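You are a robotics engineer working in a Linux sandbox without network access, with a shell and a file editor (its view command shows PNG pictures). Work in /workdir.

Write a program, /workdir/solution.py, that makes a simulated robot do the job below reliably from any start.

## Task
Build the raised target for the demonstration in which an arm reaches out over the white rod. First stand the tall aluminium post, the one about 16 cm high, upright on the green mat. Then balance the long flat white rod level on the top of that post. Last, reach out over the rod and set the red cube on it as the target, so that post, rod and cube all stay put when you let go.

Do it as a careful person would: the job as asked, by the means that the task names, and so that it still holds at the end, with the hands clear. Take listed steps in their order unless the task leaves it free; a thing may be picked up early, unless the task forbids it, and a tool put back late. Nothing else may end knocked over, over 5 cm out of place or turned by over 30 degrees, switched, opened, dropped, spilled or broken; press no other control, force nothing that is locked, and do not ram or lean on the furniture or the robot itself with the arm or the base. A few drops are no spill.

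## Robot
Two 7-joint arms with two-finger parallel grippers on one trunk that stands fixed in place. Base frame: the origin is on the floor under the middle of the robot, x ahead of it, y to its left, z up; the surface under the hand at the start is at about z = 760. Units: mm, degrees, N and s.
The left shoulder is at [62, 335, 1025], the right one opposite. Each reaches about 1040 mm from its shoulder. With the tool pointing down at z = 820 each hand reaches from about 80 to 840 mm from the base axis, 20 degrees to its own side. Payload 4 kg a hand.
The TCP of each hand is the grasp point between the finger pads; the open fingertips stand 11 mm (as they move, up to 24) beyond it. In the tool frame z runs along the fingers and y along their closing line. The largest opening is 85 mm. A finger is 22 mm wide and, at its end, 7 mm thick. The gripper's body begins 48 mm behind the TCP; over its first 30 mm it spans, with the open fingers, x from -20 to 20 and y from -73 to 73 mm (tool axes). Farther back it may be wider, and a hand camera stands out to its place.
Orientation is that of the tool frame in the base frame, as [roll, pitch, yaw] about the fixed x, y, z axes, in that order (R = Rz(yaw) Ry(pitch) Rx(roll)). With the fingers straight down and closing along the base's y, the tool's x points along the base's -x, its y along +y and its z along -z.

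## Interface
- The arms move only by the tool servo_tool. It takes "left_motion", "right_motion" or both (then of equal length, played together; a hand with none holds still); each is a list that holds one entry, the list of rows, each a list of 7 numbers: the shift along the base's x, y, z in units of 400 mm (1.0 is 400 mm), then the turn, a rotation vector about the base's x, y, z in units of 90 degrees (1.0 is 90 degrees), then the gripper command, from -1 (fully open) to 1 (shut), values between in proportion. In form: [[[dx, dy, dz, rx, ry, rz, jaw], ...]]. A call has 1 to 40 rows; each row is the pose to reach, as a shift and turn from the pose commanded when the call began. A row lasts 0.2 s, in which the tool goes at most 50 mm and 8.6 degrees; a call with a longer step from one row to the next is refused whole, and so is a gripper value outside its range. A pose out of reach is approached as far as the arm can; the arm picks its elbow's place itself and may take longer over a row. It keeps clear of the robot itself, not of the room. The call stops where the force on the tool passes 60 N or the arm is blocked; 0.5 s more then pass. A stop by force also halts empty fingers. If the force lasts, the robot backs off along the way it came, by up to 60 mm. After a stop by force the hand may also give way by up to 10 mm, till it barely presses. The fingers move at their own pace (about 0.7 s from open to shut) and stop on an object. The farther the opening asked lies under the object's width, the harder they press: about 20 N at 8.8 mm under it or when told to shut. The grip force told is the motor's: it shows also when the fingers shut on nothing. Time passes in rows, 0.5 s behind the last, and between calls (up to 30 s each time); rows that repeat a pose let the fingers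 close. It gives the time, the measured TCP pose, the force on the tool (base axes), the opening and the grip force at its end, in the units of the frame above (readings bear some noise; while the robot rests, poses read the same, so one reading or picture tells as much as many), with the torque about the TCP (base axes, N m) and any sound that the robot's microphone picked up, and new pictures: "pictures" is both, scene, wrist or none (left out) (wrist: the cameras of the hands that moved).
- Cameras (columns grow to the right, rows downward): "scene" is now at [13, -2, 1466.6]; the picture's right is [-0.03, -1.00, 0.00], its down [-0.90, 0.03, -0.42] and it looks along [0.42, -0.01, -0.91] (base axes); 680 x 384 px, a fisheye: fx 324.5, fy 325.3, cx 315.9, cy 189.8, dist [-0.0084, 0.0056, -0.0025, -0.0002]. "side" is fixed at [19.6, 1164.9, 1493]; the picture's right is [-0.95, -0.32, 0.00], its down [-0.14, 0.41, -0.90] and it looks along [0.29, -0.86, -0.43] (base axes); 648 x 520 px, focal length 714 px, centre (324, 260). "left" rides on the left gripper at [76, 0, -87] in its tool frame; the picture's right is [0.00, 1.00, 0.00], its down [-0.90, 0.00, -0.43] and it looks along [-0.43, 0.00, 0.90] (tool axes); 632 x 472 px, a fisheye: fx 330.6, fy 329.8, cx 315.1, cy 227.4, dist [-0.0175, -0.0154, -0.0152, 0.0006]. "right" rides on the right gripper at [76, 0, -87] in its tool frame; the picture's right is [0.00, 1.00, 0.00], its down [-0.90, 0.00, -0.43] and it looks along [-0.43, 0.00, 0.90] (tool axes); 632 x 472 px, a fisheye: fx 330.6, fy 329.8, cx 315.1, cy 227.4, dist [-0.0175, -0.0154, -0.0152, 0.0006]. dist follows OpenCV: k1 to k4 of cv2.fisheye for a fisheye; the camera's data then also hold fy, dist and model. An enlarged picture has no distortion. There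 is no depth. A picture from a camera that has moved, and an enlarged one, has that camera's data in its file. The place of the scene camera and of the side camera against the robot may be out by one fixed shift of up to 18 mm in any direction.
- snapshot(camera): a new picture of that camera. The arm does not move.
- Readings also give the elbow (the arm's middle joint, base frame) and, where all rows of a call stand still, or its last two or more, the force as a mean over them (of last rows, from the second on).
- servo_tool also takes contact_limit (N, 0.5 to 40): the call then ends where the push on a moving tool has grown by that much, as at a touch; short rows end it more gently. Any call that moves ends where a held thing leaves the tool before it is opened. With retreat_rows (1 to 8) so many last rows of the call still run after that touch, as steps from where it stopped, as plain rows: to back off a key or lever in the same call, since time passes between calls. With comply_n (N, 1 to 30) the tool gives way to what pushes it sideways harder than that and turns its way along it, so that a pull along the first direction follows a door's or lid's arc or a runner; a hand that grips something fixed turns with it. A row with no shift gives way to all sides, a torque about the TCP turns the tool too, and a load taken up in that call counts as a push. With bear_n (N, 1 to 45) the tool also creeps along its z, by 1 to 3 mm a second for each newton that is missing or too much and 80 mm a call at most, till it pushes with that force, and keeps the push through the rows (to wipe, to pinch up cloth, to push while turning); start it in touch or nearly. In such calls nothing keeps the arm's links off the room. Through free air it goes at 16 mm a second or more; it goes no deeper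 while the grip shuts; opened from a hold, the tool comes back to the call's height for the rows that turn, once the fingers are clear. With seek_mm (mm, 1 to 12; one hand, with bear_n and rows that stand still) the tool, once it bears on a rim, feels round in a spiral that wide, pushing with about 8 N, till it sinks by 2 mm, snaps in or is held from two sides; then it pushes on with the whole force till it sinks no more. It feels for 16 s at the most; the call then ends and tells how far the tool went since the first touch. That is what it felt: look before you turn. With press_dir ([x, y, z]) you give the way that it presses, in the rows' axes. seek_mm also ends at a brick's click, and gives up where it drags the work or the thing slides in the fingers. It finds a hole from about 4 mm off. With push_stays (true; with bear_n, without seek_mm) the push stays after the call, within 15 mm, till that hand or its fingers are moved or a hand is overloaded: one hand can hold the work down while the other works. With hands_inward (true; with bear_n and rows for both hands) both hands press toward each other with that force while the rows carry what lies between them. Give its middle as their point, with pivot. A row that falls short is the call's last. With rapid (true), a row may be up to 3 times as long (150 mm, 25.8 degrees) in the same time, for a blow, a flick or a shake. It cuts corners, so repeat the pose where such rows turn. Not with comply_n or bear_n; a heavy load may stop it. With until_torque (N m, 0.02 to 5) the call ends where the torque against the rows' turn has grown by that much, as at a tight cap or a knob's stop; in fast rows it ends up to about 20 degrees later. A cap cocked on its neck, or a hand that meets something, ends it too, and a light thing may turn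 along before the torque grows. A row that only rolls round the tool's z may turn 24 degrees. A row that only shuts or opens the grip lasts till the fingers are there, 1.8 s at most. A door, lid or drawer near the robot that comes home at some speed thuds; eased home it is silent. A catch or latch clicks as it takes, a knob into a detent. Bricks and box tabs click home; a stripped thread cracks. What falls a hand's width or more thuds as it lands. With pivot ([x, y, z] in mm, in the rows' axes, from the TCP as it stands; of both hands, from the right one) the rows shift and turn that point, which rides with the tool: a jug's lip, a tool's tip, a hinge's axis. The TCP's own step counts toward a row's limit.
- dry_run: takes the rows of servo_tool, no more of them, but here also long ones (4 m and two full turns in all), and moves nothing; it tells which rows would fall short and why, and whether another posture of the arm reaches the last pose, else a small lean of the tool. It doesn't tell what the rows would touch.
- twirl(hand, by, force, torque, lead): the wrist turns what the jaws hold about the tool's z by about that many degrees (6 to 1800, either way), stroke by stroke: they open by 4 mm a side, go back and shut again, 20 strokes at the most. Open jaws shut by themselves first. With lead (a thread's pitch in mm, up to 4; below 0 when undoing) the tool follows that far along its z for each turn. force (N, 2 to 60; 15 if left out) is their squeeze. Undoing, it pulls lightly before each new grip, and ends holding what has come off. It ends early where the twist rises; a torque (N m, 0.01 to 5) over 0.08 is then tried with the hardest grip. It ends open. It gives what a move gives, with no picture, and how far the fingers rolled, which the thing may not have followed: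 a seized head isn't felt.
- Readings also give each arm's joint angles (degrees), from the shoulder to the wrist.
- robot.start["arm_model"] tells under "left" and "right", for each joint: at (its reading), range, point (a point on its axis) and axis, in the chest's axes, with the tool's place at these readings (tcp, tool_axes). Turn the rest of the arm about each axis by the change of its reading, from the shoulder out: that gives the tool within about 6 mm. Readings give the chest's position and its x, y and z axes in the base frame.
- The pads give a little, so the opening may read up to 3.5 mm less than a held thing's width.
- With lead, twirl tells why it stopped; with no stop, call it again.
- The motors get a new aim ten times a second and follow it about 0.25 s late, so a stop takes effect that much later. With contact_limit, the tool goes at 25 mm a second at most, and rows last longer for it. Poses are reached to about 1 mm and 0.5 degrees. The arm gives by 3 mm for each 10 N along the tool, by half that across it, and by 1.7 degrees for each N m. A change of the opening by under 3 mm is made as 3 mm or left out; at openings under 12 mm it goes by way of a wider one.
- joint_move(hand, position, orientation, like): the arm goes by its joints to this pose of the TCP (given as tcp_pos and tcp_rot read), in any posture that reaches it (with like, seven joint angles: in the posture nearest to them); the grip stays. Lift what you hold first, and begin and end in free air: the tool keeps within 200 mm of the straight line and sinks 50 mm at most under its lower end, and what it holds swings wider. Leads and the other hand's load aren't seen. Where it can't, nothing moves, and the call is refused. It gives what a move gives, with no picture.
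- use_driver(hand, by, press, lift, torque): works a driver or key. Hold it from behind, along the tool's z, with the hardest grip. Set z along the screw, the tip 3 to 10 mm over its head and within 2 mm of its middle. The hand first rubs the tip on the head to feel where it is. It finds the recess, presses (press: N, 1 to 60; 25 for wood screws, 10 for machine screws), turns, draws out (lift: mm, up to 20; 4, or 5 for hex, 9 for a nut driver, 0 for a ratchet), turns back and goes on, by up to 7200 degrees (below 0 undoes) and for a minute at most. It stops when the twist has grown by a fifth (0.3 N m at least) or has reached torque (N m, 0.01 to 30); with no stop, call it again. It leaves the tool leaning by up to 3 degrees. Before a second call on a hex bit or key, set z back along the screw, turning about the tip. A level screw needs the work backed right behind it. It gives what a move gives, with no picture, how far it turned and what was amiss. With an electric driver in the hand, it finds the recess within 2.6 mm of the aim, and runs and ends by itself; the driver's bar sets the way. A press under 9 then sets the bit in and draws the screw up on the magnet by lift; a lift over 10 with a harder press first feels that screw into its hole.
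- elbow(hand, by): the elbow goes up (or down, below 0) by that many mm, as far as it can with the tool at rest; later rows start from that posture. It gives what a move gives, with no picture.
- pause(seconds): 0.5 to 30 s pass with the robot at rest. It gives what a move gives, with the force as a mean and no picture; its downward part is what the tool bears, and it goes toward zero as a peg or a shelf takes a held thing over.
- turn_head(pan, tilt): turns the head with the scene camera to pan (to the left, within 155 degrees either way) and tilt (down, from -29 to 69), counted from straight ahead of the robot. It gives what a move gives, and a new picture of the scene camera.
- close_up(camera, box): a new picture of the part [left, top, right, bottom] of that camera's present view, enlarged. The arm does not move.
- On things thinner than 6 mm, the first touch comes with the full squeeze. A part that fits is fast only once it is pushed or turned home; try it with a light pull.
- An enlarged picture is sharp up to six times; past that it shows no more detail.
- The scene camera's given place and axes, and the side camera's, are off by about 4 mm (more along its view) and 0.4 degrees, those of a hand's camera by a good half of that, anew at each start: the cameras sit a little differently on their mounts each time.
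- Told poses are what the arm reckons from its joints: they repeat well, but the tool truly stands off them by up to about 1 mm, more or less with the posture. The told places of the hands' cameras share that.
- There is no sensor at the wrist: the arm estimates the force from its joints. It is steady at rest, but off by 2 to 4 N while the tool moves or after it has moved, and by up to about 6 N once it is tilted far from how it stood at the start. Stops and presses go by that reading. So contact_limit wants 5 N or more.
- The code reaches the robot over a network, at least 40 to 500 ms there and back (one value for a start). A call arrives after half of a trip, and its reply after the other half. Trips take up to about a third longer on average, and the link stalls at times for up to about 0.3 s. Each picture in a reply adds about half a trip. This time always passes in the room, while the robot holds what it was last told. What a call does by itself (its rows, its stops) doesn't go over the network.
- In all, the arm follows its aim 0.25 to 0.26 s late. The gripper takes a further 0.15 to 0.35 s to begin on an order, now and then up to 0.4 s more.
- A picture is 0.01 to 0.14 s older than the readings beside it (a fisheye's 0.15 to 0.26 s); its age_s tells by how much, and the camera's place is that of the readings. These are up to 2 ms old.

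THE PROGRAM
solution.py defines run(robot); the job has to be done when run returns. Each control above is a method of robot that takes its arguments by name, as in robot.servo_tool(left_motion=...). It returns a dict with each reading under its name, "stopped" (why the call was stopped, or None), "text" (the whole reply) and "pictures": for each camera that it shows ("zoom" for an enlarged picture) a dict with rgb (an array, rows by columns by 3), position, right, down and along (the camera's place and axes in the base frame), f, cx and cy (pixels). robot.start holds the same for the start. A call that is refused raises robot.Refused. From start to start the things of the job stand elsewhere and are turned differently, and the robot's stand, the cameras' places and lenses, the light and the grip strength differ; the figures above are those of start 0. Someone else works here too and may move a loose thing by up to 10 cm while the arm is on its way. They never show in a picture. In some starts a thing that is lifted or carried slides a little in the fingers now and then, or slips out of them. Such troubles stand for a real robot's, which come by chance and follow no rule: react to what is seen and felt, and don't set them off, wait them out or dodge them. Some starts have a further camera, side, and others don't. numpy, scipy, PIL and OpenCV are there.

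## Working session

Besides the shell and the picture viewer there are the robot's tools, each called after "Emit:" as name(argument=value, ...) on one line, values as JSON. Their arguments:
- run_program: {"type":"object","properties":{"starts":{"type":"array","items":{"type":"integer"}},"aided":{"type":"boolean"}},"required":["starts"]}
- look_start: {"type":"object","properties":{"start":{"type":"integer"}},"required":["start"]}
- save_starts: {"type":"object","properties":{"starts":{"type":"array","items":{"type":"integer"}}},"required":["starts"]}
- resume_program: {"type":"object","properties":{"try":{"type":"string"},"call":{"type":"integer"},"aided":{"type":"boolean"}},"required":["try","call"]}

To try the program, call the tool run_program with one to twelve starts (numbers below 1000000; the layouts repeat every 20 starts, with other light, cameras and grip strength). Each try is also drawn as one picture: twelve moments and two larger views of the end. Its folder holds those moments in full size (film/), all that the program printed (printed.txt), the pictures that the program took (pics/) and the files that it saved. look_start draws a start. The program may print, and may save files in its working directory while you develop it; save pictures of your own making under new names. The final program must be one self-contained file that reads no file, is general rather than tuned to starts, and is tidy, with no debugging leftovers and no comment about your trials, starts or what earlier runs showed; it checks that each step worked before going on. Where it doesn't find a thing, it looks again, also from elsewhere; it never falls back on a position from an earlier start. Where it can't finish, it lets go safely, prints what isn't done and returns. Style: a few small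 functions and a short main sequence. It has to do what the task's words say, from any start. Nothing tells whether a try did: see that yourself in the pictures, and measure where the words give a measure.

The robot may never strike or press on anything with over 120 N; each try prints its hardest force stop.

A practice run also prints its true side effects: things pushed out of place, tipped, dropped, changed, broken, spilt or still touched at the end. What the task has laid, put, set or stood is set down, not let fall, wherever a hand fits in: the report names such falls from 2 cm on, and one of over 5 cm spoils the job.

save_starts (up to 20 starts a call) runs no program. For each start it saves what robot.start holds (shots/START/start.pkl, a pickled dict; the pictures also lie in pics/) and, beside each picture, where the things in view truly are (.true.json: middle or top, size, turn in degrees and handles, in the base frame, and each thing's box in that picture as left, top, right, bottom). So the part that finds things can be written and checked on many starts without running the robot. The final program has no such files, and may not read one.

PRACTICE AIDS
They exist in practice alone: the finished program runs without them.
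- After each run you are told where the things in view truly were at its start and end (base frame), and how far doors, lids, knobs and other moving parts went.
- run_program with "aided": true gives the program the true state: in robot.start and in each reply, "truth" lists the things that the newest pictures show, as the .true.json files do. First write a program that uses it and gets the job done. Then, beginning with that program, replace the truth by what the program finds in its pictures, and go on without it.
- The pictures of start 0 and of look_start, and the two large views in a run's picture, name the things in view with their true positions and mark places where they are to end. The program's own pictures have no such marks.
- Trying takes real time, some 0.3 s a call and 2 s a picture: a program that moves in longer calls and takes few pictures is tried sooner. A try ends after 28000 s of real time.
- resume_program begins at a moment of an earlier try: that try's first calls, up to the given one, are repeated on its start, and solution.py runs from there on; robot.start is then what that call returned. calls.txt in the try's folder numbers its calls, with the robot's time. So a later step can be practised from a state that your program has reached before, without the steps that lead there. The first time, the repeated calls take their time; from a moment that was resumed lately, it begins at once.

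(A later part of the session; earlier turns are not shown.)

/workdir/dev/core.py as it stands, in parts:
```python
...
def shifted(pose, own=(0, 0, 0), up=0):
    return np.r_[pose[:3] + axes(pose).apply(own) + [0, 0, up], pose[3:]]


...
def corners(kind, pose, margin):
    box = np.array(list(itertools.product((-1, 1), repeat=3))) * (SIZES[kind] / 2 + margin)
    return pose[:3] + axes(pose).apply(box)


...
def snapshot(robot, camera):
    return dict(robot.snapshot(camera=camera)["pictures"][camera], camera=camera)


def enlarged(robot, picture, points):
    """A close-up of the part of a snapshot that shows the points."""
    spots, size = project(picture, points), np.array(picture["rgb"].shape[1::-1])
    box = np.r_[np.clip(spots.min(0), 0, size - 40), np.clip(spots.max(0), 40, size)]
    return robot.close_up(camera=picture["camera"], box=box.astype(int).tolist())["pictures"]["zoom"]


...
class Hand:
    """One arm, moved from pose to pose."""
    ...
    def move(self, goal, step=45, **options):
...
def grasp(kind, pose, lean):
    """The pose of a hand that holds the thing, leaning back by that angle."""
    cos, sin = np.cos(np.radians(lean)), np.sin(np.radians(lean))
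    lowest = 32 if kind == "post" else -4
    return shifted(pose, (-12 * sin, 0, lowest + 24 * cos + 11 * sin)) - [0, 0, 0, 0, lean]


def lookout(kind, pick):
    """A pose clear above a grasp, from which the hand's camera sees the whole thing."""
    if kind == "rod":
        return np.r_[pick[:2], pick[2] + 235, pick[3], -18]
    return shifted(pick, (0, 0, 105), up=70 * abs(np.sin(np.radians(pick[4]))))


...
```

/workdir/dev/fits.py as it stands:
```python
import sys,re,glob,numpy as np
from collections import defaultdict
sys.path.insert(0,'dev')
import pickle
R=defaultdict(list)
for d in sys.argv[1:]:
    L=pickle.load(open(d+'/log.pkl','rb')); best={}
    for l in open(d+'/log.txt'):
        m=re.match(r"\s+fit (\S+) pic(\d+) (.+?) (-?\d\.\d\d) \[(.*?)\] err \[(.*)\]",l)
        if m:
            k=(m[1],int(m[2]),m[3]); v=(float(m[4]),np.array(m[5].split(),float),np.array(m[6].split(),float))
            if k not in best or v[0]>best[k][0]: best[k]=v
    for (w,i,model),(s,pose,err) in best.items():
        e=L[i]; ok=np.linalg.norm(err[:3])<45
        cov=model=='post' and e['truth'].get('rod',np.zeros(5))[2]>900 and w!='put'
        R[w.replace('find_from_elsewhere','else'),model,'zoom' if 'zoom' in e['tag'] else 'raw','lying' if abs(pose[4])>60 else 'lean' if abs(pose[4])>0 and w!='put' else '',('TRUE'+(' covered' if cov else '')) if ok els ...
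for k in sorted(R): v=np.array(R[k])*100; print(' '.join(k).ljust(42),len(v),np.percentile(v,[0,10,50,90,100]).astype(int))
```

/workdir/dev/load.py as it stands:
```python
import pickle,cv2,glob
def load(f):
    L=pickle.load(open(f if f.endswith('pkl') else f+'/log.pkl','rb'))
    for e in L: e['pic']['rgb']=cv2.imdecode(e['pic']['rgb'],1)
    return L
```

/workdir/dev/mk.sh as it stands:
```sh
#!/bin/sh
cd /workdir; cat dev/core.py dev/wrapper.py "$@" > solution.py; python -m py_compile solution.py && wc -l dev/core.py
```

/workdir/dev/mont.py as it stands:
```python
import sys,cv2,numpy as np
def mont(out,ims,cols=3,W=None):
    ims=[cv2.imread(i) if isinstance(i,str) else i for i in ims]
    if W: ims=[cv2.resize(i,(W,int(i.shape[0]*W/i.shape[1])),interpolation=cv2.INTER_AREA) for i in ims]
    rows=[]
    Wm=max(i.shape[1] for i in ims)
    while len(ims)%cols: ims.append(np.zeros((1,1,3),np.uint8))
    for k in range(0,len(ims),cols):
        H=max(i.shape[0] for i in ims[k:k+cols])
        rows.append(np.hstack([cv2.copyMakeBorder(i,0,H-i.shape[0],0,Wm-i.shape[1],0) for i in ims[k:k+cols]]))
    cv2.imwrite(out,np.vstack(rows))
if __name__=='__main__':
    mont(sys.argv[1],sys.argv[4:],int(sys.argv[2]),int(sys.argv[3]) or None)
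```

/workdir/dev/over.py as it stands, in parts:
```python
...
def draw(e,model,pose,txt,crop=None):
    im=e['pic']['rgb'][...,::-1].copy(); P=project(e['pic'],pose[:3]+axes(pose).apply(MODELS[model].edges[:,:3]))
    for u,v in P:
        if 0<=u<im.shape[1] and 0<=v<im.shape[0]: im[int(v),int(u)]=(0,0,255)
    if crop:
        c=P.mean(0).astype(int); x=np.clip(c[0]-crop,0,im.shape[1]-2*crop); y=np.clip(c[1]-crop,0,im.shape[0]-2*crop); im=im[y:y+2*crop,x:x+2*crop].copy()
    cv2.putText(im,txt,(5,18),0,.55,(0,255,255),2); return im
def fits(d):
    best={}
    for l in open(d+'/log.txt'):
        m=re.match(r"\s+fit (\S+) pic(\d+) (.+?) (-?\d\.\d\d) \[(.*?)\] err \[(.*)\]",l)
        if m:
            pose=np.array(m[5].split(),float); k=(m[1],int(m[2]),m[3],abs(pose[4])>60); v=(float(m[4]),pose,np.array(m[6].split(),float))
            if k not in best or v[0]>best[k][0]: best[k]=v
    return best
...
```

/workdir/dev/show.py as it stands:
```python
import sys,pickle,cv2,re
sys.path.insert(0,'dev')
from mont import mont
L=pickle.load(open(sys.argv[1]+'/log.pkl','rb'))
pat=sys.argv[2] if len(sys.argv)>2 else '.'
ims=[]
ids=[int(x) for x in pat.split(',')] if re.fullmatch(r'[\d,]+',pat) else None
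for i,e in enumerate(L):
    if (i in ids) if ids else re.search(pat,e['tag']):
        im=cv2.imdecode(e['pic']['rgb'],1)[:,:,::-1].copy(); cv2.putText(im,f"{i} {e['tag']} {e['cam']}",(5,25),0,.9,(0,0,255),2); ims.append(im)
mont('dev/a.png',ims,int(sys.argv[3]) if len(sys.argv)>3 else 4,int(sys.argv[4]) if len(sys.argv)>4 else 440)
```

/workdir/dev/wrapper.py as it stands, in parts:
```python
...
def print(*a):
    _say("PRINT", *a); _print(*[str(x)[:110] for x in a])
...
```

Emit:
run_program(starts=[0,10,14,15], aided=true)

```text
start 0: the program ran to its end; ended at 325 s after 149 calls; force stops 0; side effects: none; picture: runs/007_start0/film.png
truly, at the start (base frame, mm): aluminium profile post middle [959.0, -274.0, 840.0], turned -131.0 degrees; green grid mat middle [736.0, 60.0, 761.0], turned -90.0 degrees; white rod middle [269.0, 105.0, 764.0], turned -100.0 degrees; aluminium post top top [959.0, -274.0, 920.0], turned -133.0 degrees; red cube middle [643.0, -204.0, 775.0], turned 111.0 degrees; esc key middle [507.0, -399.0, 793.0], slid to -0.0 (shut 0.0, open 3.0); grave key middle [487.0, -409.0, 791.0], slid to -0.0 (shut 0.0, open 3.0); media web key middle [535.0, -390.0, 793.0], slid to -0.0 (shut 0.0, open 1.0); tab key middle [472.0, -422.0, 790.0], slid to -0.0 (shut 0.0, open 3.0); one key middle [496.0, -426.0, 791.0], slid to -0.0 (shut 0.0, open 3.0); caps key middle [456.0, -432.0, 788.0], slid to -0.0 (shut 0.0, open 3.0); media mail key middle [543.0, -407.0, 793.0], slid to -0.0 (shut 0.0, open 1.0); letter q key middle [483.0, -443.0, 790.0], slid to -0.0 (shut 0.0, open 3.0); function one key middle [524.0, -433.0, 793.0], slid to -0.0 (shut 0.0, open 3.0); shift key middle [442.0, -445.0, 787.0], slid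 to -0.0 (shut 0.0, open 3.0); two key middle [504.0, -443.0, 791.0], slid to -0.0 (shut 0.0, open 3.0)
truly, at the end (base frame, mm): aluminium profile post middle [574.0, 151.0, 843.0], turned -75.0 degrees; green grid mat middle [736.0, 60.0, 761.0], turned -90.0 degrees; white rod middle [574.0, 153.0, 927.0], turned -90.0 degrees; aluminium post top top [574.0, 151.0, 923.0], turned -77.0 degrees; red cube middle [574.0, 150.0, 940.0], turned 179.0 degrees; space key middle [479.0, -562.0, 785.0], slid to -0.0 (shut 0.0, open 3.0); alt key middle [444.0, -492.0, 785.0], slid to -0.0 (shut 0.0, open 3.0); letter v key middle [481.0, -524.0, 787.0], slid to -0.0 (shut 0.0, open 3.0); letter b key middle [490.0, -541.0, 787.0], slid to -0.0 (shut 0.0, open 3.0); letter c key middle [473.0, -507.0, 787.0], slid to -0.0 (shut 0.0, open 3.0); letter n key middle [498.0, -558.0, 787.0], slid to -0.0 (shut 0.0, open 3.0); letter x key middle [464.0, -490.0, 787.0], slid to -0.0 (shut 0.0, open 3.0); fn key middle [433.0, -471.0, 785.0], slid to -0.0 (shut 0.0, open 3.0); letter m key middle [507.0, -575.0, 787.0], slid to -0.0 (shut 0.0, open 3.0); letter z key middle [455.0, -473.0, 787.0], slid to -0.0 (shut 0.0, open 3.0); letter g key middle [502.0, -524.0, 788.0], slid to -0.0 (shut 0.0, open 3.0)
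truly, parts that move: esc key slides from 0 (shut) to 3 (open) mm: -0 at the start, -0 to -0 on the way, -0 at the end; grave key slides from 0 (shut) to 3 (open) mm: -0 at the start, -0 to -0 on the way, -0 at the end; media web key slides from 0 (shut) to 1 (open) mm: -0 at the start, -0 to -0 on the way, -0 at the end; tab key slides from 0 (shut) to 3 (open) mm: -0 at the start, -0 to -0 on the way, -0 at the end; one key slides from 0 (shut) to 3 (open) mm: -0 at the start, -0 to -0 on the way, -0 at the end; caps key slides from 0 (shut) to 3 (open) mm: -0 at the start, -0 to -0 on the way, -0 at the end; media mail key slides from 0 (shut) to 1 (open) mm: -0 at the start, -0 to -0 on the way, -0 at the end; letter q key slides from 0 (shut) to 3 (open) mm: -0 at the start, -0 to -0 on the way, -0 at the end
Setback: stopped in row 4 (right hand): the held thing left the tool; the commanded pose is now the measured one
Post, rod and cube are in place.

start 10: the program ran to its end; ended at 262 s after 120 calls; force stops 0; side effects: none; picture: runs/007_start10/film.png
truly, at the start (base frame, mm): aluminium profile post middle [1008.0, -29.0, 840.0], turned -21.0 degrees; green grid mat middle [736.0, 160.0, 761.0], turned -90.0 degrees; white rod middle [369.0, 105.0, 764.0], turned 108.0 degrees; aluminium post top top [1008.0, -29.0, 920.0], turned -23.0 degrees; red cube middle [701.0, -201.0, 775.0], turned 129.0 degrees; esc key middle [507.0, -299.0, 793.0], slid to -0.0 (shut 0.0, open 3.0); grave key middle [487.0, -309.0, 791.0], slid to -0.0 (shut 0.0, open 3.0); tab key middle [472.0, -322.0, 790.0], slid to -0.0 (shut 0.0, open 3.0); media web key middle [535.0, -290.0, 793.0], slid to -0.0 (shut 0.0, open 1.0); caps key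 middle [456.0, -332.0, 788.0], slid to -0.0 (shut 0.0, open 3.0); one key middle [496.0, -326.0, 791.0], slid to -0.0 (shut 0.0, open 3.0); shift key middle [442.0, -345.0, 787.0], slid to -0.0 (shut 0.0, open 3.0); media mail key middle [544.0, -307.0, 793.0], slid to -0.0 (shut 0.0, open 1.0); letter q key middle [483.0, -343.0, 790.0], slid to -0.0 (shut 0.0, open 3.0); ctrl key middle [422.0, -347.0, 785.0], slid to -0.0 (shut 0.0, open 3.0); function one key middle [524.0, -333.0, 793.0], slid to -0.0 (shut 0.0, open 3.0)
truly, at the end (base frame, mm): aluminium profile post middle [582.0, 253.0, 843.0], turned 29.0 degrees; green grid mat middle [734.0, 161.0, 761.0], turned -90.0 degrees; white rod middle [584.0, 254.0, 927.0], turned 87.0 degrees; aluminium post top top [582.0, 253.0, 923.0], turned 27.0 degrees; red cube middle [584.0, 252.0, 940.0], turned 86.0 degrees; right alt key middle [514.0, -532.0, 785.0], slid to -0.0 (shut 0.0, open 3.0); menu key middle [525.0, -553.0, 785.0], slid to -0.0 (shut 0.0, open 3.0); space key middle [479.0, -462.0, 785.0], slid to -0.0 (shut 0.0, open 3.0); right ctrl key middle [537.0, -576.0, 785.0], slid to -0.0 (shut 0.0, open 3.0); dot key middle [524.0, -509.0, 787.0], slid to -0.0 (shut 0.0, open 3.0); comma key middle [515.0, -492.0, 787.0], slid to -0.0 (shut 0.0, open 3.0); slash key middle [532.0, -525.0, 787.0], slid to -0.0 (shut 0.0, open 3.0); letter m key middle [507.0, -475.0, 787.0], slid to -0.0 (shut 0.0, open 3.0); right shift key middle [548.0, -557.0, 787.0], slid to -0.0 (shut 0.0, open 3.0); letter n key middle [498.0, -458.0, 787.0], slid to -0.0 (shut 0.0, open 3.0); left key middle [550.0, -603.0, 785.0], slid to -0.0 (shut 0.0, open 3.0)
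truly, parts that move: esc key slides from 0 (shut) to 3 (open) mm: -0 at the start, -0 to -0 on the way, -0 at the end; grave key slides from 0 (shut) to 3 (open) mm: -0 at the start, -0 to -0 on the way, -0 at the end; tab key slides from 0 (shut) to 3 (open) mm: -0 at the start, -0 to -0 on the way, -0 at the end; media web key slides from 0 (shut) to 1 (open) mm: -0 at the start, -0 to -0 on the way, -0 at the end; caps key slides from 0 (shut) to 3 (open) mm: -0 at the start, -0 to -0 on the way, -0 at the end; one key slides from 0 (shut) to 3 (open) mm: -0 at the start, -0 to -0 on the way, -0 at the end; shift key slides from 0 (shut) to 3 (open) mm: -0 at the start, -0 to -0 on the way, -0 at the end; media mail key slides from 0 (shut) to 1 (open) mm: -0 at the start, -0 to -0 on the way, -0 at the end
Post, rod and cube are in place.

start 14: the program ran to its end; ended at 916 s after 474 calls; force stops 0; side effects: none; picture: runs/007_start14/film.png
truly, at the start (base frame, mm): aluminium profile post middle [633.0, -143.0, 840.0], turned 66.0 degrees; green grid mat middle [786.0, 60.0, 761.0], turned -90.0 degrees; white rod middle [410.0, -60.0, 764.0], turned 89.0 degrees; aluminium post top top [633.0, -143.0, 920.0], turned 64.0 degrees; red cube middle [743.0, -137.0, 775.0], turned 19.0 degrees; paper letter x middle [648.0, 287.0, 762.0], turned -90.0 degrees; grave key middle [537.0, -409.0, 791.0], slid to -0.0 (shut 0.0, open 3.0); esc key middle [557.0, -399.0, 793.0], slid to -0.0 (shut 0.0, open 3.0); tab key middle [522.0, -422.0, 790.0], slid to -0.0 (shut 0.0, open 3.0); caps key middle [506.0, -432.0, 788.0], slid to -0.0 (shut 0.0, open 3.0); ctrl key middle [471.0, -447.0, 785.0], slid to -0.0 (shut 0.0, open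 3.0); shift key middle [492.0, -445.0, 787.0], slid to -0.0 (shut 0.0, open 3.0); media web key middle [585.0, -390.0, 793.0], slid to -0.0 (shut 0.0, open 1.0); one key middle [546.0, -426.0, 791.0], slid to -0.0 (shut 0.0, open 3.0); grey ball stand middle [749.0, 67.0, 794.0], turned -90.0 degrees; letter q key middle [533.0, -443.0, 790.0], slid to -0.0 (shut 0.0, open 3.0)
truly, at the end (base frame, mm): aluminium profile post middle [633.0, 146.0, 843.0], turned 75.0 degrees; green grid mat middle [786.0, 60.0, 761.0], turned -90.0 degrees; white rod middle [411.0, -60.0, 764.0], turned 89.0 degrees; aluminium post top top [633.0, 146.0, 923.0], turned 73.0 degrees; red cube middle [743.0, -137.0, 775.0], turned 19.0 degrees; alt key middle [494.0, -492.0, 785.0], slid to -0.0 (shut 0.0, open 3.0); space key middle [529.0, -562.0, 785.0], slid to -0.0 (shut 0.0, open 3.0); fn key middle [483.0, -471.0, 785.0], slid to -0.0 (shut 0.0, open 3.0); letter c key middle [523.0, -507.0, 787.0], slid to -0.0 (shut 0.0, open 3.0); letter v key middle [531.0, -524.0, 787.0], slid to -0.0 (shut 0.0, open 3.0); letter x key middle [514.0, -490.0, 787.0], slid to -0.0 (shut 0.0, open 3.0); ctrl key middle [471.0, -447.0, 785.0], slid to -0.0 (shut 0.0, open 3.0); letter b key middle [540.0, -541.0, 787.0], slid to -0.0 (shut 0.0, open 3.0); letter z key middle [505.0, -473.0, 787.0], slid to -0.0 (shut 0.0, open 3.0); letter n key middle [548.0, -558.0, 787.0], slid to -0.0 (shut 0.0, open 3.0); shift key middle [492.0, -445.0, 787.0], slid to -0.0 (shut 0.0, open 3.0)
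truly, parts that move: grave key slides from 0 (shut) to 3 (open) mm: -0 at the start, -0 to -0 on the way, -0 at the end; esc key slides from 0 (shut) to 3 (open) mm: -0 at the start, -0 to -0 on the way, -0 at the end; tab key slides from 0 (shut) to 3 (open) mm: -0 at the start, -0 to -0 on the way, -0 at the end; caps key slides from 0 (shut) to 3 (open) mm: -0 at the start, -0 to -0 on the way, -0 at the end; ctrl key slides from 0 (shut) to 3 (open) mm: -0 at the start, -0 to -0 on the way, -0 at the end; shift key slides from 0 (shut) to 3 (open) mm: -0 at the start, -0 to -0 on the way, -0 at the end; media web key slides from 0 (shut) to 1 (open) mm: -0 at the start, -0 to -0 on the way, -0 at the end; one key slides from 0 (shut) to 3 (open) mm: -0 at the start, -0 to -0 on the way, -0 at the end
Setback: the post is gone from where it was seen
Setback: the post is gone from where it was seen
Setback: the post is gone from where it was seen
Setback: the post is gone from where it was seen
Setback: the post is gone from where it was seen
Setback: the post is not where it was expected
Setback: the post is not where it was expected
Setback: the post is not where it was expected
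Not in place: rod, cube

start 15: the program ran to its end; ended at 217 s after 132 calls; force stops 0; side effects: none; picture: runs/007_start15/film.png
truly, at the start (base frame, mm): aluminium profile post middle [832.0, -75.0, 840.0], turned 40.0 degrees; green grid mat middle [747.0, 139.0, 761.0], turned 84.0 degrees; white rod middle [388.0, 213.0, 764.0], turned 81.0 degrees; aluminium post top top [832.0, -75.0, 920.0], turned 38.0 degrees; red cube middle [547.0, -194.0, 775.0], turned 169.0 degrees; esc key middle [507.0, -299.0, 793.0], slid to -0.0 (shut 0.0, open 3.0); media web key middle [535.0, -290.0, 793.0], slid to -0.0 (shut 0.0, open 1.0); grave key middle [487.0, -309.0, 791.0], slid to -0.0 (shut 0.0, open 3.0); tab key middle [472.0, -322.0, 790.0], slid to -0.0 (shut 0.0, open 3.0); media mail key middle [543.0, -307.0, 793.0], slid to -0.0 (shut 0.0, open 1.0); one key middle [496.0, -326.0, 791.0], slid to -0.0 (shut 0.0, open 3.0); caps key middle [456.0, -332.0, 788.0], slid to -0.0 (shut 0.0, open 3.0); function one key middle [524.0, -333.0, 793.0], slid to -0.0 (shut 0.0, open 3.0); letter q key middle [483.0, -343.0, 790.0], slid to -0.0 (shut 0.0, open 3.0); shift key middle [442.0, -345.0, 787.0], slid to -0.0 (shut 0.0, open 3.0); media find key middle [552.0, -324.0, 793.0], slid to -0.0 (shut 0.0, open 1.0)
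truly, at the end (base frame, mm): aluminium profile post middle [572.0, 227.0, 843.0], turned 29.0 degrees; green grid mat middle [747.0, 139.0, 761.0], turned 84.0 degrees; white rod middle [576.0, 229.0, 927.0], turned 82.0 degrees; aluminium post top top [572.0, 227.0, 923.0], turned 27.0 degrees; red cube middle [576.0, 225.0, 940.0], turned 171.0 degrees; right alt key middle [514.0, -532.0, 785.0], slid to -0.0 (shut 0.0, open 3.0); menu key middle [525.0, -553.0, 785.0], slid to -0.0 (shut 0.0, open 3.0); space key middle [479.0, -462.0, 785.0], slid to -0.0 (shut 0.0, open 3.0); right ctrl key middle [537.0, -577.0, 785.0], slid to -0.0 (shut 0.0, open 3.0); dot key middle [524.0, -509.0, 787.0], slid to -0.0 (shut 0.0, open 3.0); comma key middle [515.0, -492.0, 787.0], slid to -0.0 (shut 0.0, open 3.0); slash key middle [532.0, -526.0, 787.0], slid to -0.0 (shut 0.0, open 3.0); letter m key middle [507.0, -475.0, 787.0], slid to -0.0 (shut 0.0, open 3.0); right shift key middle [548.0, -557.0, 787.0], slid to -0.0 (shut 0.0, open 3.0); letter n key middle [498.0, -458.0, 787.0], slid to -0.0 (shut 0.0, open 3.0); left key middle [550.0, -603.0, 785.0], slid to -0.0 (shut 0.0, open 3.0)
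truly, parts that move: esc key slides from 0 (shut) to 3 (open) mm: -0 at the start, -0 to -0 on the way, -0 at the end; media web key slides from 0 (shut) to 1 (open) mm: -0 at the start, -0 to -0 on the way, -0 at the end; grave key slides from 0 (shut) to 3 (open) mm: -0 at the start, -0 to -0 on the way, -0 at the end; tab key slides from 0 (shut) to 3 (open) mm: -0 at the start, -0 to -0 on the way, -0 at the end; media mail key slides from 0 (shut) to 1 (open) mm: -0 at the start, -0 to -0 on the way, -0 at the end; one key slides from 0 (shut) to 3 (open) mm: -0 at the start, -0 to -0 on the way, -0 at the end; caps key slides from 0 (shut) to 3 (open) mm: -0 at the start, -0 to -0 on the way, -0 at the end; function one key slides from 0 (shut) to 3 (open) mm: -0 at the start, -0 to -0 on the way, -0 at the end
Post, rod and cube are in place.
```

```bash
cd /workdir; python dev/summ.py runs/007*; python dev/fits.py runs/007*; grep -n "confirm" runs/007_start14/log.txt | head -20
```

```text
== runs/007_start0
   PLAN post right 70 [ 957 -271 840 -41 0 ] [574 154 843 15 0]
   ! stopped in row 4 (right hand): the held thing left the tool; the commanded  | #34 69.9 servo_tool right [ 952. -265.8 975.1] [-180. -70. - | post[971, -275, 841, -129, 1] rod[269, 105, 764, -100, 0] cube[643, -204, 775, 111, 0]
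   PLAN post right 70 [ 968 -271 840 -39 0 ] [574 154 843 15 0]
   PLAN rod left 0 [262 112 764 -99 -0 ] [574 154 927 -90 0 ]
   PLAN cube right 45 [ 638 -198 775 21 0 ] [574 152 940 88 0 ]
   scores appr:post 77-77 take:post 72-79 put:post 72-80 surv:post's 78-80 appr:rod 73-73 take:rod's  83-85 surv:rod 68-76 appr:cube 76-76 take:cube 72-84 surv:cube 72-77
   end: post z/tilt [843.   0.] rod-post [-1. -1.] [927.   0.] cube-rod [3. 1.] [940.   1.]
== runs/007_start10
   PLAN post left 85 [1017 -22 840 -20 0 ] [582 254 843 30 0]
   PLAN rod left 0 [372 111 764 -72 0 ] [582 253 927 -93 0 ]
   PLAN cube left 30 [ 707 -195 775 -50 0 ] [583 251 940 -93 0 ]
   scores appr:post 80-80 take:post 65-80 put:post 68-76 surv:post's 77-79 appr:rod 80-80 take:rod's  76-81 surv:rod 68-79 appr:cube 76-76 take:cube 83-84 surv:cube 69-78
   end: post z/tilt [843.   0.] rod-post [ 1.1 -1.9] [928.   0.] cube-rod [-2.  -0.1] [940.   1.]
== runs/007_start14
   PLAN post left 40 [ 638 -142 840 -24 0 ] [634 146 843 -15 0]
   PLAN post left 0 [645 144 840 -15 0 ] [634 146 843 -15 0]
   ! the post is gone from where it was seen | #66 122.1 approach servo_tool left [ 644.6 144.2 1002.2] [-1 | post[636, 145, 843, 75, 0] rod[410, -60, 764, 89, 0] cube[743, -137, 775, 19, 0]
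   PLAN post left 0 [646 144 840 -15 0 ] [634 146 843 -15 0]
   ! the post is gone from where it was seen | #90 160.5 approach servo_tool left [ 645.7 144.8 1001.8] [18 | post[636, 145, 843, 75, 0] rod[410, -60, 764, 89, 0] cube[743, -137, 775, 19, 0]
   PLAN post left 0 [645 144 840 -15 0 ] [634 146 843 -15 0]
   ! the post is gone from where it was seen | #112 202.3 approach servo_tool left [ 645.2 145.4 1000.3] [1 | post[636, 145, 843, 75, 0] rod[410, -60, 764, 89, 0] cube[743, -137, 775, 19, 0]
   PLAN post left 0 [645 144 840 -15 0 ] [634 146 843 -0 0]
   ! the post is gone from where it was seen | #134 243.8 approach servo_tool left [ 645.1 145. 1001.5] [18 | post[636, 145, 843, 75, 0] rod[410, -60, 764, 89, 0] cube[743, -137, 775, 19, 0]
   PLAN post left 0 [645 144 840 -15 0 ] [634 146 843 -15 0]
   ! the post is gone from where it was seen | #156 286.6 approach servo_tool left [ 645.5 145.6 1001. ] [1 | post[636, 145, 843, 75, 0] rod[410, -60, 764, 89, 0] cube[743, -137, 775, 19, 0]
   PLAN post left 0 [645 144 840 -15 0 ] [634 146 843 -0 0]
   PLAN rod left 0 [416 -58 764 -91 0 ] [ 634 145 927 -107 0 ]
   ! the post is not where it was expected | #224 422.7 servo_tool left [552.5 171.2 991.6] [-180. -0. -1 | post[634, 146, 843, 90, 0] rod[552, 171, 972, 73, 1] cube[743, -137, 775, 19, 0]
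   PLAN post left 0 [643 145 840 -0 0 ] [634 146 843 -0 0]
   PLAN rod left 0 [416 -58 764 -91 -0 ] [ 634 145 927 -104 0 ]
   ! the post is not where it was expected | #300 571.7 servo_tool left [551.1 167. 992. ] [ 180. -0. -10 | post[634, 146, 843, 90, 0] rod[551, 167, 972, 76, 1] cube[743, -137, 775, 19, 0]
   PLAN post left 0 [643 146 840 -0 0 ] [634 146 843 -15 0]
   PLAN rod left 0 [417 -58 764 88 0 ] [ 634 146 927 -104 0]
   ! the post is not where it was expected | #378 728.4 servo_tool left [551.4 167.2 990.5] [-180. -0. -1 | post[634, 146, 843, 75, 0] rod[551, 167, 971, -104, 0] cube[743, -137, 775, 19, 0]
   PLAN post left 0 [642 145 840 -15 0 ] [634 146 843 -15 0]
   PLAN post left 0 [643 145 840 -15 0 ] [634 146 843 -15 0]
   scores appr:post 0-71 take:post 68-85 put:post 20-86 surv:post's 42-78 appr:rod 78-78 take:rod's  77-84
   end: post z/tilt [843.   0.] rod-post [-209.8  218.4] [764.   0.] cube-rod [ -71.2 -333.3] [775.   0.]
== runs/007_start15
   PLAN post left 55 [815 -74 840 -50 0 ] [578 226 843 -60 0]
   PLAN post left 55 [835 -77 840 -49 0 ] [578 226 843 -60 0]
   PLAN rod left 0 [370 213 764 -99 -0 ] [578 226 927 -97 0 ]
   PLAN rod left 0 [396 246 764 -99 -0 ] [578 226 927 -97 0 ]
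   PLAN rod left 0 [391 209 764 -99 0 ] [578 226 927 -97 0 ]
   PLAN cube left 15 [ 530 -193 775 -100 0 ] [576 224 940 -98 0 ]
   PLAN cube left 15 [ 548 -197 775 -100 0 ] [576 224 940 -98 0 ]
   scores appr:post 74-75 take:post 76-77 put:post 68-77 surv:post's 76-81 appr:rod 63-75 take:rod's  81-81 surv:rod 61-79 appr:cube 81-81 take:cube 68-78 surv:cube 79-79
   end: post z/tilt [844.   1.] rod-post [ 2.4 -2.7] [927.   0.] cube-rod [-4.  -0.6] [940.   1.]
approach cube raw  TRUE                    4 [76 76 78 81 81]
approach post raw  TRUE                    16 [ 0  0 69 77 80]
approach rod raw  TRUE                     8 [63 69 76 78 80]
put post raw  TRUE                         15 [20 34 71 78 86]
survey cube raw  TRUE                      25 [59 72 73 75 76]
survey cube zoom  TRUE                     89 [28 60 80 82 83]
survey cube zoom  false                    12 [0 0 0 0 0]
survey post raw  TRUE                      14 [39 39 44 46 46]
survey post raw lying false                1 [40 40 40 40 40]
survey post zoom  TRUE                     51 [26 27 78 80 82]
survey post zoom lying false               42 [18 19 21 33 37]
survey rod raw  TRUE                       14 [72 72 73 75 75]
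survey rod raw lean false                  8 [72 72 74 76 77]
survey rod zoom  TRUE                      22 [81 82 82 86 87]
survey rod zoom  false                     20 [12 13 21 29 72]
survey rod zoom lean TRUE                  4 [76 76 80 84 85]
survey rod zoom lean false                 50 [42 52 69 76 79]
survey>confirm cube raw  TRUE              3 [77 77 78 78 79]
survey>confirm cube zoom  TRUE             3 [69 69 72 77 79]
survey>confirm post's foot raw  TRUE       9 [72 72 75 78 81]
survey>confirm post's foot zoom  TRUE      10 [42 47 77 79 80]
survey>confirm post's foot zoom  false     2 [52 52 52 52 53]
survey>confirm rod raw  TRUE               3 [61 62 68 68 68]
survey>confirm rod zoom  TRUE              3 [76 76 79 79 79]
take cube raw  TRUE                        6 [68 70 80 84 84]
take post raw  TRUE                        20 [65 68 72 79 85]
take rod's middle raw  TRUE                12 [76 77 82 84 85]
79:   fit survey>confirm pic22 post's foot 0.72 [658.9 159.8 831.3 -74.6   0. ] err [ 22.9  14.8 -11.7  30.4]
80:   fit survey>confirm pic23 post's foot 0.48 [669.1 160.5 824.8 -76.9   0. ] err [ 33.1  15.5 -18.2  28.1]
365:   fit survey>confirm pic116 post's foot 0.76 [651.8 153.2 834.8 102.3   0. ] err [17.8  7.2 -8.2 12.3]
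366:   fit survey>confirm pic117 post's foot 0.78 [660.2 153.9 824.9 102.7   0. ] err [ 26.2   7.9 -18.1  12.7]
489:   fit survey>confirm pic148 post's foot 0.75 [628.3 149.4 862.6 -75.1   0. ] err [-4.7  3.4 19.6 14.9]
490:   fit survey>confirm pic149 post's foot 0.65 [637.9 150.4 852.6 -74.4   0. ] err [ 4.9  4.4  9.6 15.6]
619:   fit survey>confirm pic183 post's foot 0.72 [663.6 162.6 823.3 -74.1   0. ] err [ 29.6  16.6 -19.7  30.9]
620:   fit survey>confirm pic184 post's foot 0.52 [673.4 164.2 818.1 -74.    0. ] err [ 39.4  18.2 -24.9  31. ]
749:   fit survey>confirm pic214 post's foot 0.72 [ 639.9  156.6  852.7 -166.1    0. ] err [ 5.9 10.6  9.7 28.9]
750:   fit survey>confirm pic215 post's foot 0.42 [ 649.7  158.3  842.7 -164.6    0. ] err [15.7 12.3 -0.3 30.4]
813:   fit survey>confirm pic232 post's foot 0.72 [ 664.1  163.2  823.5 -164.1    0. ] err [ 31.1  17.2 -19.5  30.9]
814:   fit survey>confirm pic233 post's foot 0.53 [ 674.   164.8  815.7 -164.1    0. ] err [ 41.   18.8 -27.3  30.9]
```

```bash
cd /workdir && grep -n "fit approach.* rod" runs/007_start15/log.txt; grep -n "fit approach.* post" runs/007_start14/log.txt | sed -n 5,8p;  grep -n "fit put" runs/007_start14/log.txt; python - <<'E'
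import sys; sys.path.insert(0,'dev')
from load import load
L=load('runs/007_start15'); print([i for i,e in enumerate(L) if e['tag']=='approach'])
L=load('runs/007_start14'); print([i for i,e in enumerate(L) if e['tag']=='approach'])
E
```

```text
116:   fit approach pic33 rod 0.63 [395.6 243.6 775.9  81.    0. ] err [31.5 -2.7 11.9  0. ]
117:   fit approach pic33 rod 0.24 [409.9 202.6 762.  156.7   0. ] err [ -6.8 -23.2  -2.   75.7]
118:   fit approach pic33 rod 0.21 [425.6 234.  764.1 171.4   0. ] err [ 26.7 -33.9   0.1 -89.6]
119:   fit approach pic33 rod 0.19 [467.7 118.5 750.8  64.1   0. ] err [-80.9 -93.5 -13.2 -16.9]
122:   fit approach pic34 rod 0.72 [391.6 209.  764.2 -99.    0. ] err [-3.4 -4.2  0.2 -0. ]
123:   fit approach pic34 rod 0.20 [315.3 284.2 777.7 156.    0. ] err [58.9 83.  13.7 75. ]
124:   fit approach pic34 rod 0.20 [329.8 328.8 755.8  91.7   0. ] err [105.3  75.6  -8.2  10.7]
125:   fit approach pic34 rod 0.18 [ 537.7  307.6  771.2 -180.4    0. ] err [ 116.8 -133.1    7.2  -81.4]
128:   fit approach pic35 rod 0.75 [390.7 208.4 763.3  80.8   0. ] err [-4.1 -3.4 -0.7 -0.2]
129:   fit approach pic35 rod 0.21 [325.4 292.8 758.6 -88.7   0. ] err [69.  74.4 -5.4 10.3]
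130:   fit approach pic35 rod 0.23 [412.7 209.5 761.5 -23.9   0. ] err [  0.4 -25.   -2.5  75.1]
131:   fit approach pic35 rod 0.21 [427.1 234.9 758.9 171.3   0. ] err [ 27.8 -35.2  -5.1 -89.7]
116:   fit approach pic36 post 0.00 [636.1 145.3 845.9 164.4   0. ] err [ 0.1  0.3  2.9 -0.6]
117:   fit approach pic36 post 0.00 [634.7 137.6 843.8 188.1   0. ] err [-1.3 -7.4  0.8 23.1]
118:   fit approach pic36 post 0.00 [642.3 167.8 845.4 -14.1   0. ] err [ 6.3 22.8  2.4  0.9]
119:   fit approach pic36 post 0.00 [726.9 108.6 841.2 118.2   0. ] err [ 90.9 -36.4  -1.8  43.2]
68:   fit put pic21 post 0.86 [633.  146.2 925.3 -14.7   0.5] err [-2.   1.2  1.3  0.3]
354:   fit put pic115 post 0.69 [633.5 146.1 929.2   0.3  -0.1] err [0.5 0.1 3.2 0.3]
412:   fit put pic129 post 0.36 [635.2 146.  846.3  96.7   0. ] err [ 1.2 -0.   3.3  6.7]
478:   fit put pic147 post 0.68 [635.6 145.8 928.8   0.5  -0.7] err [ 0.6 -0.2  2.8  0.5]
538:   fit put pic162 post 0.33 [640.7 152.9 835.  -80.4   0. ] err [ 7.7  6.9 -8.   9.6]
608:   fit put pic182 post 0.73 [634.8 145.8 929.2 -15.1  -0.2] err [-0.2 -0.2  3.2 -0.1]
670:   fit put pic196 post 0.20 [640.9 157.6 836.9 -78.4   0. ] err [ 6.9 11.6 -6.1 26.6]
738:   fit put pic213 post 0.71 [634.  146.1 929.4 -15.   -0.3] err [0.  0.1 3.4 0. ]
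802:   fit put pic231 post 0.73 [633.9 146.  928.9 -14.9  -0.2] err [ 0.9 -0.   2.9  0.1]
[15, 16, 33, 34, 35, 48, 49]
[18, 36, 53, 68, 83, 98, 112, 126, 144, 159, 179, 193, 210, 228]
```

```bash
cd /workdir && cat > dev/ov.py <<'E'
import sys,re; sys.path.insert(0,'dev')
from over import *
ims=[]
for arg in sys.argv[1:]:
    d,ids=arg.split(':'); d='runs/'+d; L=load(d); F=fits(d)
    for i in map(int,ids.split(',')):
        c=[(k,v) for k,v in F.items() if k[1]==i]
        if c:
            k,v=max(c,key=lambda x:x[1][0]); ims.append(draw(L[i],k[2],v[1],'%s %d %.2f'%(k[0][-8:],i,v[0])))
        else: ims.append(L[i]['pic']['rgb'][...,::-1].copy())
mont('dev/a.png',ims,3,632)
E
python dev/ov.py 007_start15:33,34 007_start14:36,22,23,129
```

```text
(no output)
```

View /workdir/dev/a.png

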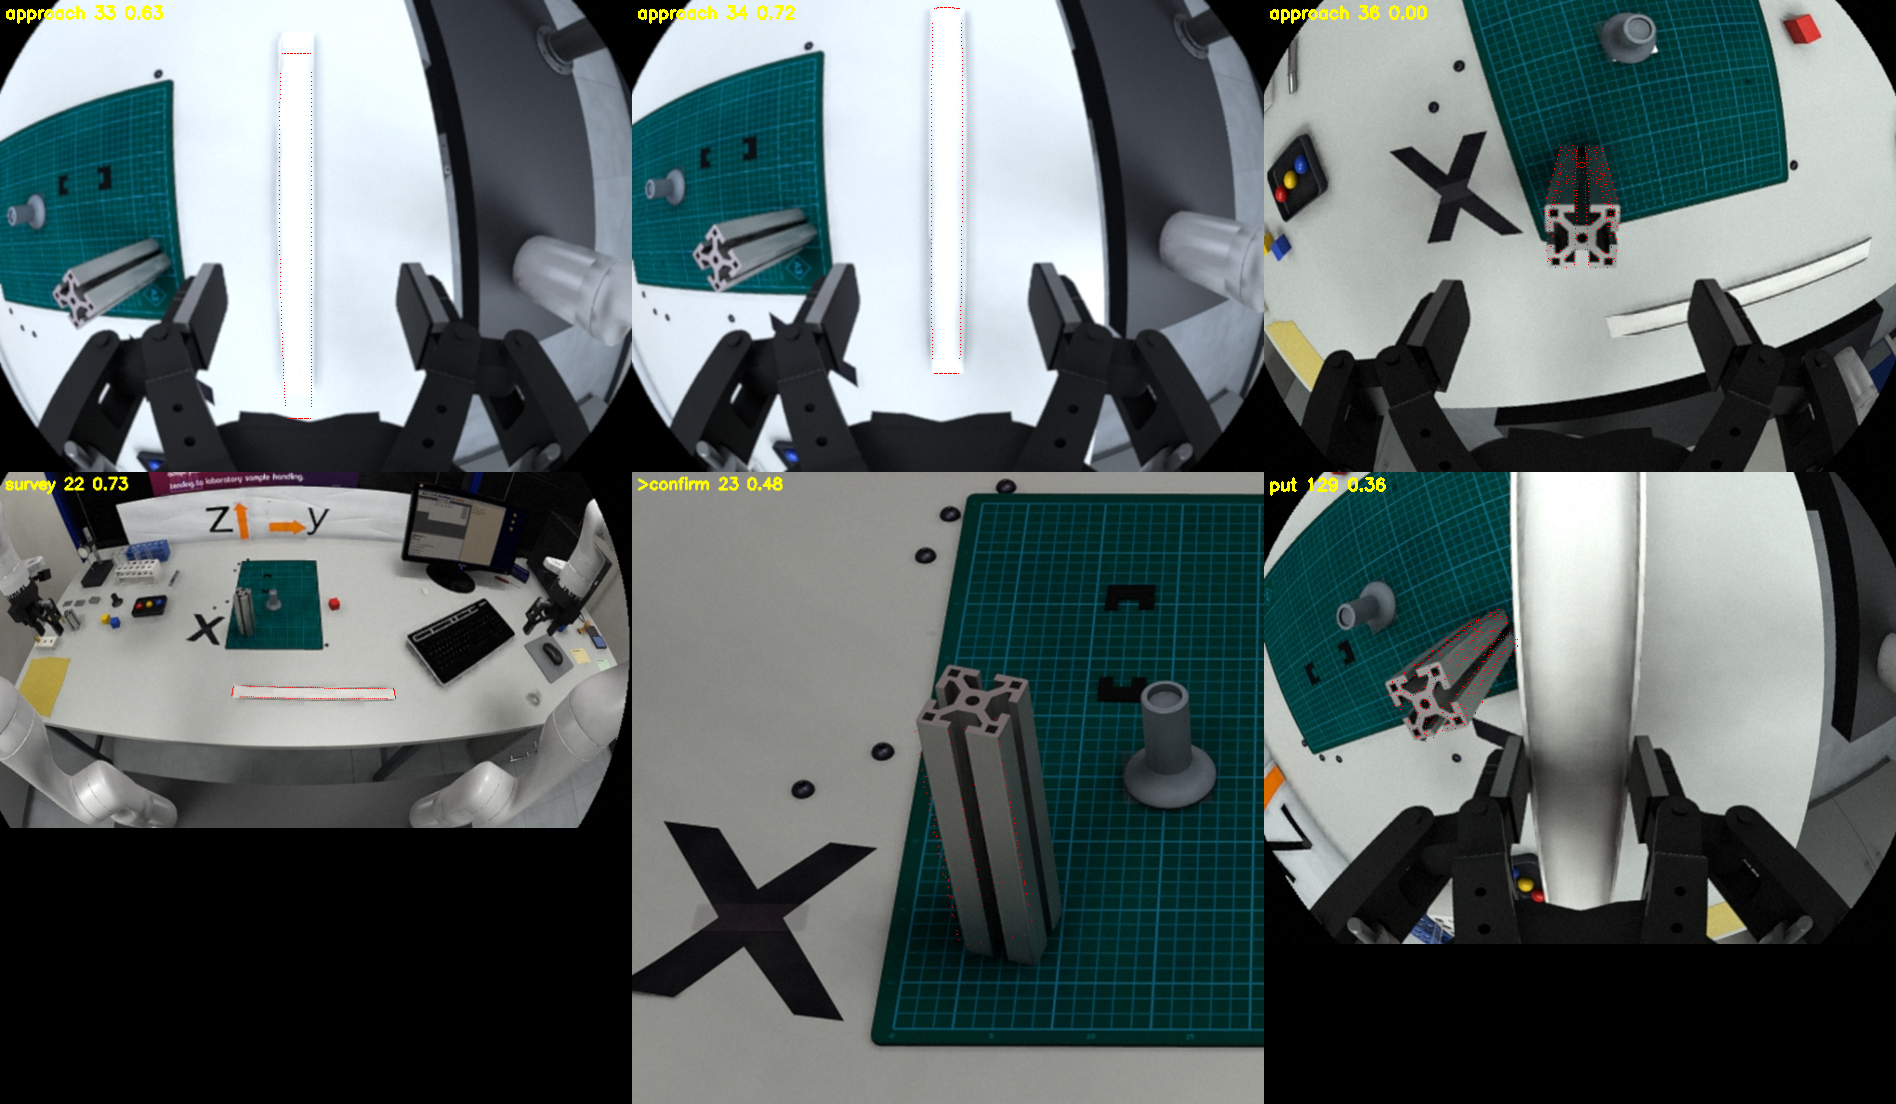

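```bash
cd /workdir && grep -n "approach" runs/007_start15/log.txt | grep "^[0-9]*:#" | sed -n 1,20p | cut -c1-150; sed -n 55,75p runs/007_start15/calls.txt | cut -c1-100
```

```text
46:#25 43.2 approach servo_tool left [ 748.8    5.3 1039.6] [180. -55. -50.] w 85.2 F [-2. -2. -3.] e 1329  
47:#26 44.0 approach servo_tool left [ 755.2   -0.2 1013.1] [180. -55. -50.] w 85.2 F [-2. -2. -3.] e 1316  
53:#29 47.4 approach servo_tool left [ 773.1   -5.1 1011.9] [180. -55. -49.] w 85.2 F [-2. -1. -4.] e 1307  
114:#64 104.9 approach servo_tool left [ 371.2  215.3 1039.8] [-180.  -18.  -99.] w 68.4 F [-1. -1. -2.] e 1444  
115:#65 105.7 approach servo_tool left [ 369.4  213.7 1019. ] [180. -18. -99.] w 68.4 F [-1. -1. -3.] e 1443  
121:#68 108.9 approach servo_tool left [ 396.4  245.4 1018.7] [-180.  -18.  -99.] w 68.4 F [-0. -0. -2.] e 1440  
127:#71 112.2 approach servo_tool left [ 392.1  209.9 1019.6] [-180.  -18.  -99.] w 68.4 F [-0. -1. -2.] e 1440  
178:#106 171.0 approach servo_tool left [ 537.6 -151.9 1040.4] [-180.  -15. -101.] w 67.9 F [ 0. -1. -2.] e 1277  
179:#107 172.7 approach servo_tool left [ 534.9 -163.5  916.1] [ 180.  -15. -101.] w 67.9 F [-1. -1. -2.] e 1261  
183:#111 176.3 approach servo_tool left [ 555.3 -167.7  917.6] [-180.  -15. -100.] w 67.9 F [-1. -1. -2.] e 1245  
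55 93.6 s close_up
56 94.8 s close_up
57 96.1 s close_up
58 96.5 s close_up
59 98.3 s close_up
60 98.7 s close_up
61 99.1 s close_up
62 99.5 s close_up
63 100.0 s dry_run
64 104.9 s servo_tool
65 105.7 s servo_tool
66 105.9 s snapshot
67 107.1 s dry_run
68 108.9 s servo_tool
69 109.1 s snapshot
70 110.4 s dry_run
71 112.2 s servo_tool
72 112.3 s snapshot
73 116.1 s servo_tool
74 116.2 s snapshot
75 118.8 s servo_tool
```

```bash
cd /workdir && cat > dev/x1.py <<'E'

def _run(robot):
    hand = Hand(robot, "left"); hand.opening = 68
    rod = np.array([388, 213, 764, -99, 0.])
    for up, pitch in ((0, -18), (50, -20)):
        p = lookout("rod", grasp("rod", rod, 0)); p[2] += up; p[4] = pitch
        hand.move(p)
        pic = snapshot(robot, "left")
        enlarged(robot, pic, corners("rod", rod, 50))
        for s in (-227, 227):
            enlarged(robot, pic, corners("cube", shifted(rod, (s, 0, 0)), 45))
E
dev/mk.sh dev/x1.py
```

```text
659 dev/core.py
```

Emit:
resume_program(try="007_start15", call=65, aided=true)

```text
start 15: the program ran to its end; ended at 110 s after 10 calls; force stops 0; side effects: none; picture: runs/008_start15/film.png
truly, at the start (base frame, mm): aluminium profile post middle [832.0, -75.0, 840.0], turned 40.0 degrees; green grid mat middle [747.0, 139.0, 761.0], turned 84.0 degrees; white rod middle [388.0, 213.0, 764.0], turned 81.0 degrees; aluminium post top top [832.0, -75.0, 920.0], turned 38.0 degrees; red cube middle [547.0, -194.0, 775.0], turned 169.0 degrees; esc key middle [507.0, -299.0, 793.0], slid to -0.0 (shut 0.0, open 3.0); media web key middle [535.0, -290.0, 793.0], slid to -0.0 (shut 0.0, open 1.0); grave key middle [487.0, -309.0, 791.0], slid to -0.0 (shut 0.0, open 3.0); tab key middle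 [472.0, -322.0, 790.0], slid to -0.0 (shut 0.0, open 3.0); media mail key middle [543.0, -307.0, 793.0], slid to -0.0 (shut 0.0, open 1.0); one key middle [496.0, -326.0, 791.0], slid to -0.0 (shut 0.0, open 3.0); caps key middle [456.0, -332.0, 788.0], slid to -0.0 (shut 0.0, open 3.0); function one key middle [524.0, -333.0, 793.0], slid to -0.0 (shut 0.0, open 3.0); letter q key middle [483.0, -343.0, 790.0], slid to -0.0 (shut 0.0, open 3.0); shift key middle [442.0, -345.0, 787.0], slid to -0.0 (shut 0.0, open 3.0); media find key middle [552.0, -324.0, 793.0], slid to -0.0 (shut 0.0, open 1.0)
truly, at the end (base frame, mm): aluminium profile post middle [572.0, 227.0, 843.0], turned 29.0 degrees; green grid mat middle [747.0, 139.0, 761.0], turned 84.0 degrees; white rod middle [388.0, 213.0, 764.0], turned 81.0 degrees; aluminium post top top [572.0, 227.0, 923.0], turned 27.0 degrees; red cube middle [547.0, -194.0, 775.0], turned 169.0 degrees; right alt key middle [514.0, -532.0, 785.0], slid to -0.0 (shut 0.0, open 3.0); menu key middle [525.0, -553.0, 785.0], slid to -0.0 (shut 0.0, open 3.0); space key middle [479.0, -462.0, 785.0], slid to -0.0 (shut 0.0, open 3.0); right ctrl key middle [537.0, -577.0, 785.0], slid to -0.0 (shut 0.0, open 3.0); dot key middle [524.0, -509.0, 787.0], slid to -0.0 (shut 0.0, open 3.0); comma key middle [515.0, -492.0, 787.0], slid to -0.0 (shut 0.0, open 3.0); slash key middle [532.0, -526.0, 787.0], slid to -0.0 (shut 0.0, open 3.0); letter m key middle [507.0, -475.0, 787.0], slid to -0.0 (shut 0.0, open 3.0); right shift key middle [548.0, -557.0, 787.0], slid to -0.0 (shut 0.0, open 3.0); letter n key middle [498.0, -458.0, 787.0], slid to -0.0 (shut 0.0, open 3.0); left key middle [550.0, -603.0, 785.0], slid to -0.0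 (shut 0.0, open 3.0)
truly, parts that move: esc key slides from 0 (shut) to 3 (open) mm: -0 at the start, -0 to -0 on the way, -0 at the end; media web key slides from 0 (shut) to 1 (open) mm: -0 at the start, -0 to -0 on the way, -0 at the end; grave key slides from 0 (shut) to 3 (open) mm: -0 at the start, -0 to -0 on the way, -0 at the end; tab key slides from 0 (shut) to 3 (open) mm: -0 at the start, -0 to -0 on the way, -0 at the end; media mail key slides from 0 (shut) to 1 (open) mm: -0 at the start, -0 to -0 on the way, -0 at the end; one key slides from 0 (shut) to 3 (open) mm: -0 at the start, -0 to -0 on the way, -0 at the end; caps key slides from 0 (shut) to 3 (open) mm: -0 at the start, -0 to -0 on the way, -0 at the end; function one key slides from 0 (shut) to 3 (open) mm: -0 at the start, -0 to -0 on the way, -0 at the end
```

```bash
cd /workdir && python dev/show.py runs/008_start15 . 4 450; python - <<'E'
import sys; sys.path.insert(0,'dev')
from load import load
import numpy as np
for e in load('runs/008_start15'): print(e['pic']['rgb'].shape, np.percentile(e['pic']['rgb'].mean(2),[10,50,90,99]))
E
```

```text
(472, 632, 3) [ 22.         126.33333333 247.33333333 255.        ]
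(632, 632, 3) [ 24.33333333 142.33333333 239.66666667 253.        ]
(632, 632, 3) [ 23.66666667 204.33333333 228.66666667 252.        ]
(632, 632, 3) [206.33333333 211.66666667 230.33333333 245.33333333]
(472, 632, 3) [ 22.33333333 128.66666667 240.         253.        ]
(632, 632, 3) [ 28.         204.         245.66666667 255.        ]
(632, 632, 3) [ 25.66666667 208.         224.         248.66666667]
(632, 632, 3) [210.66666667 214.         217.         245.33333333]
```

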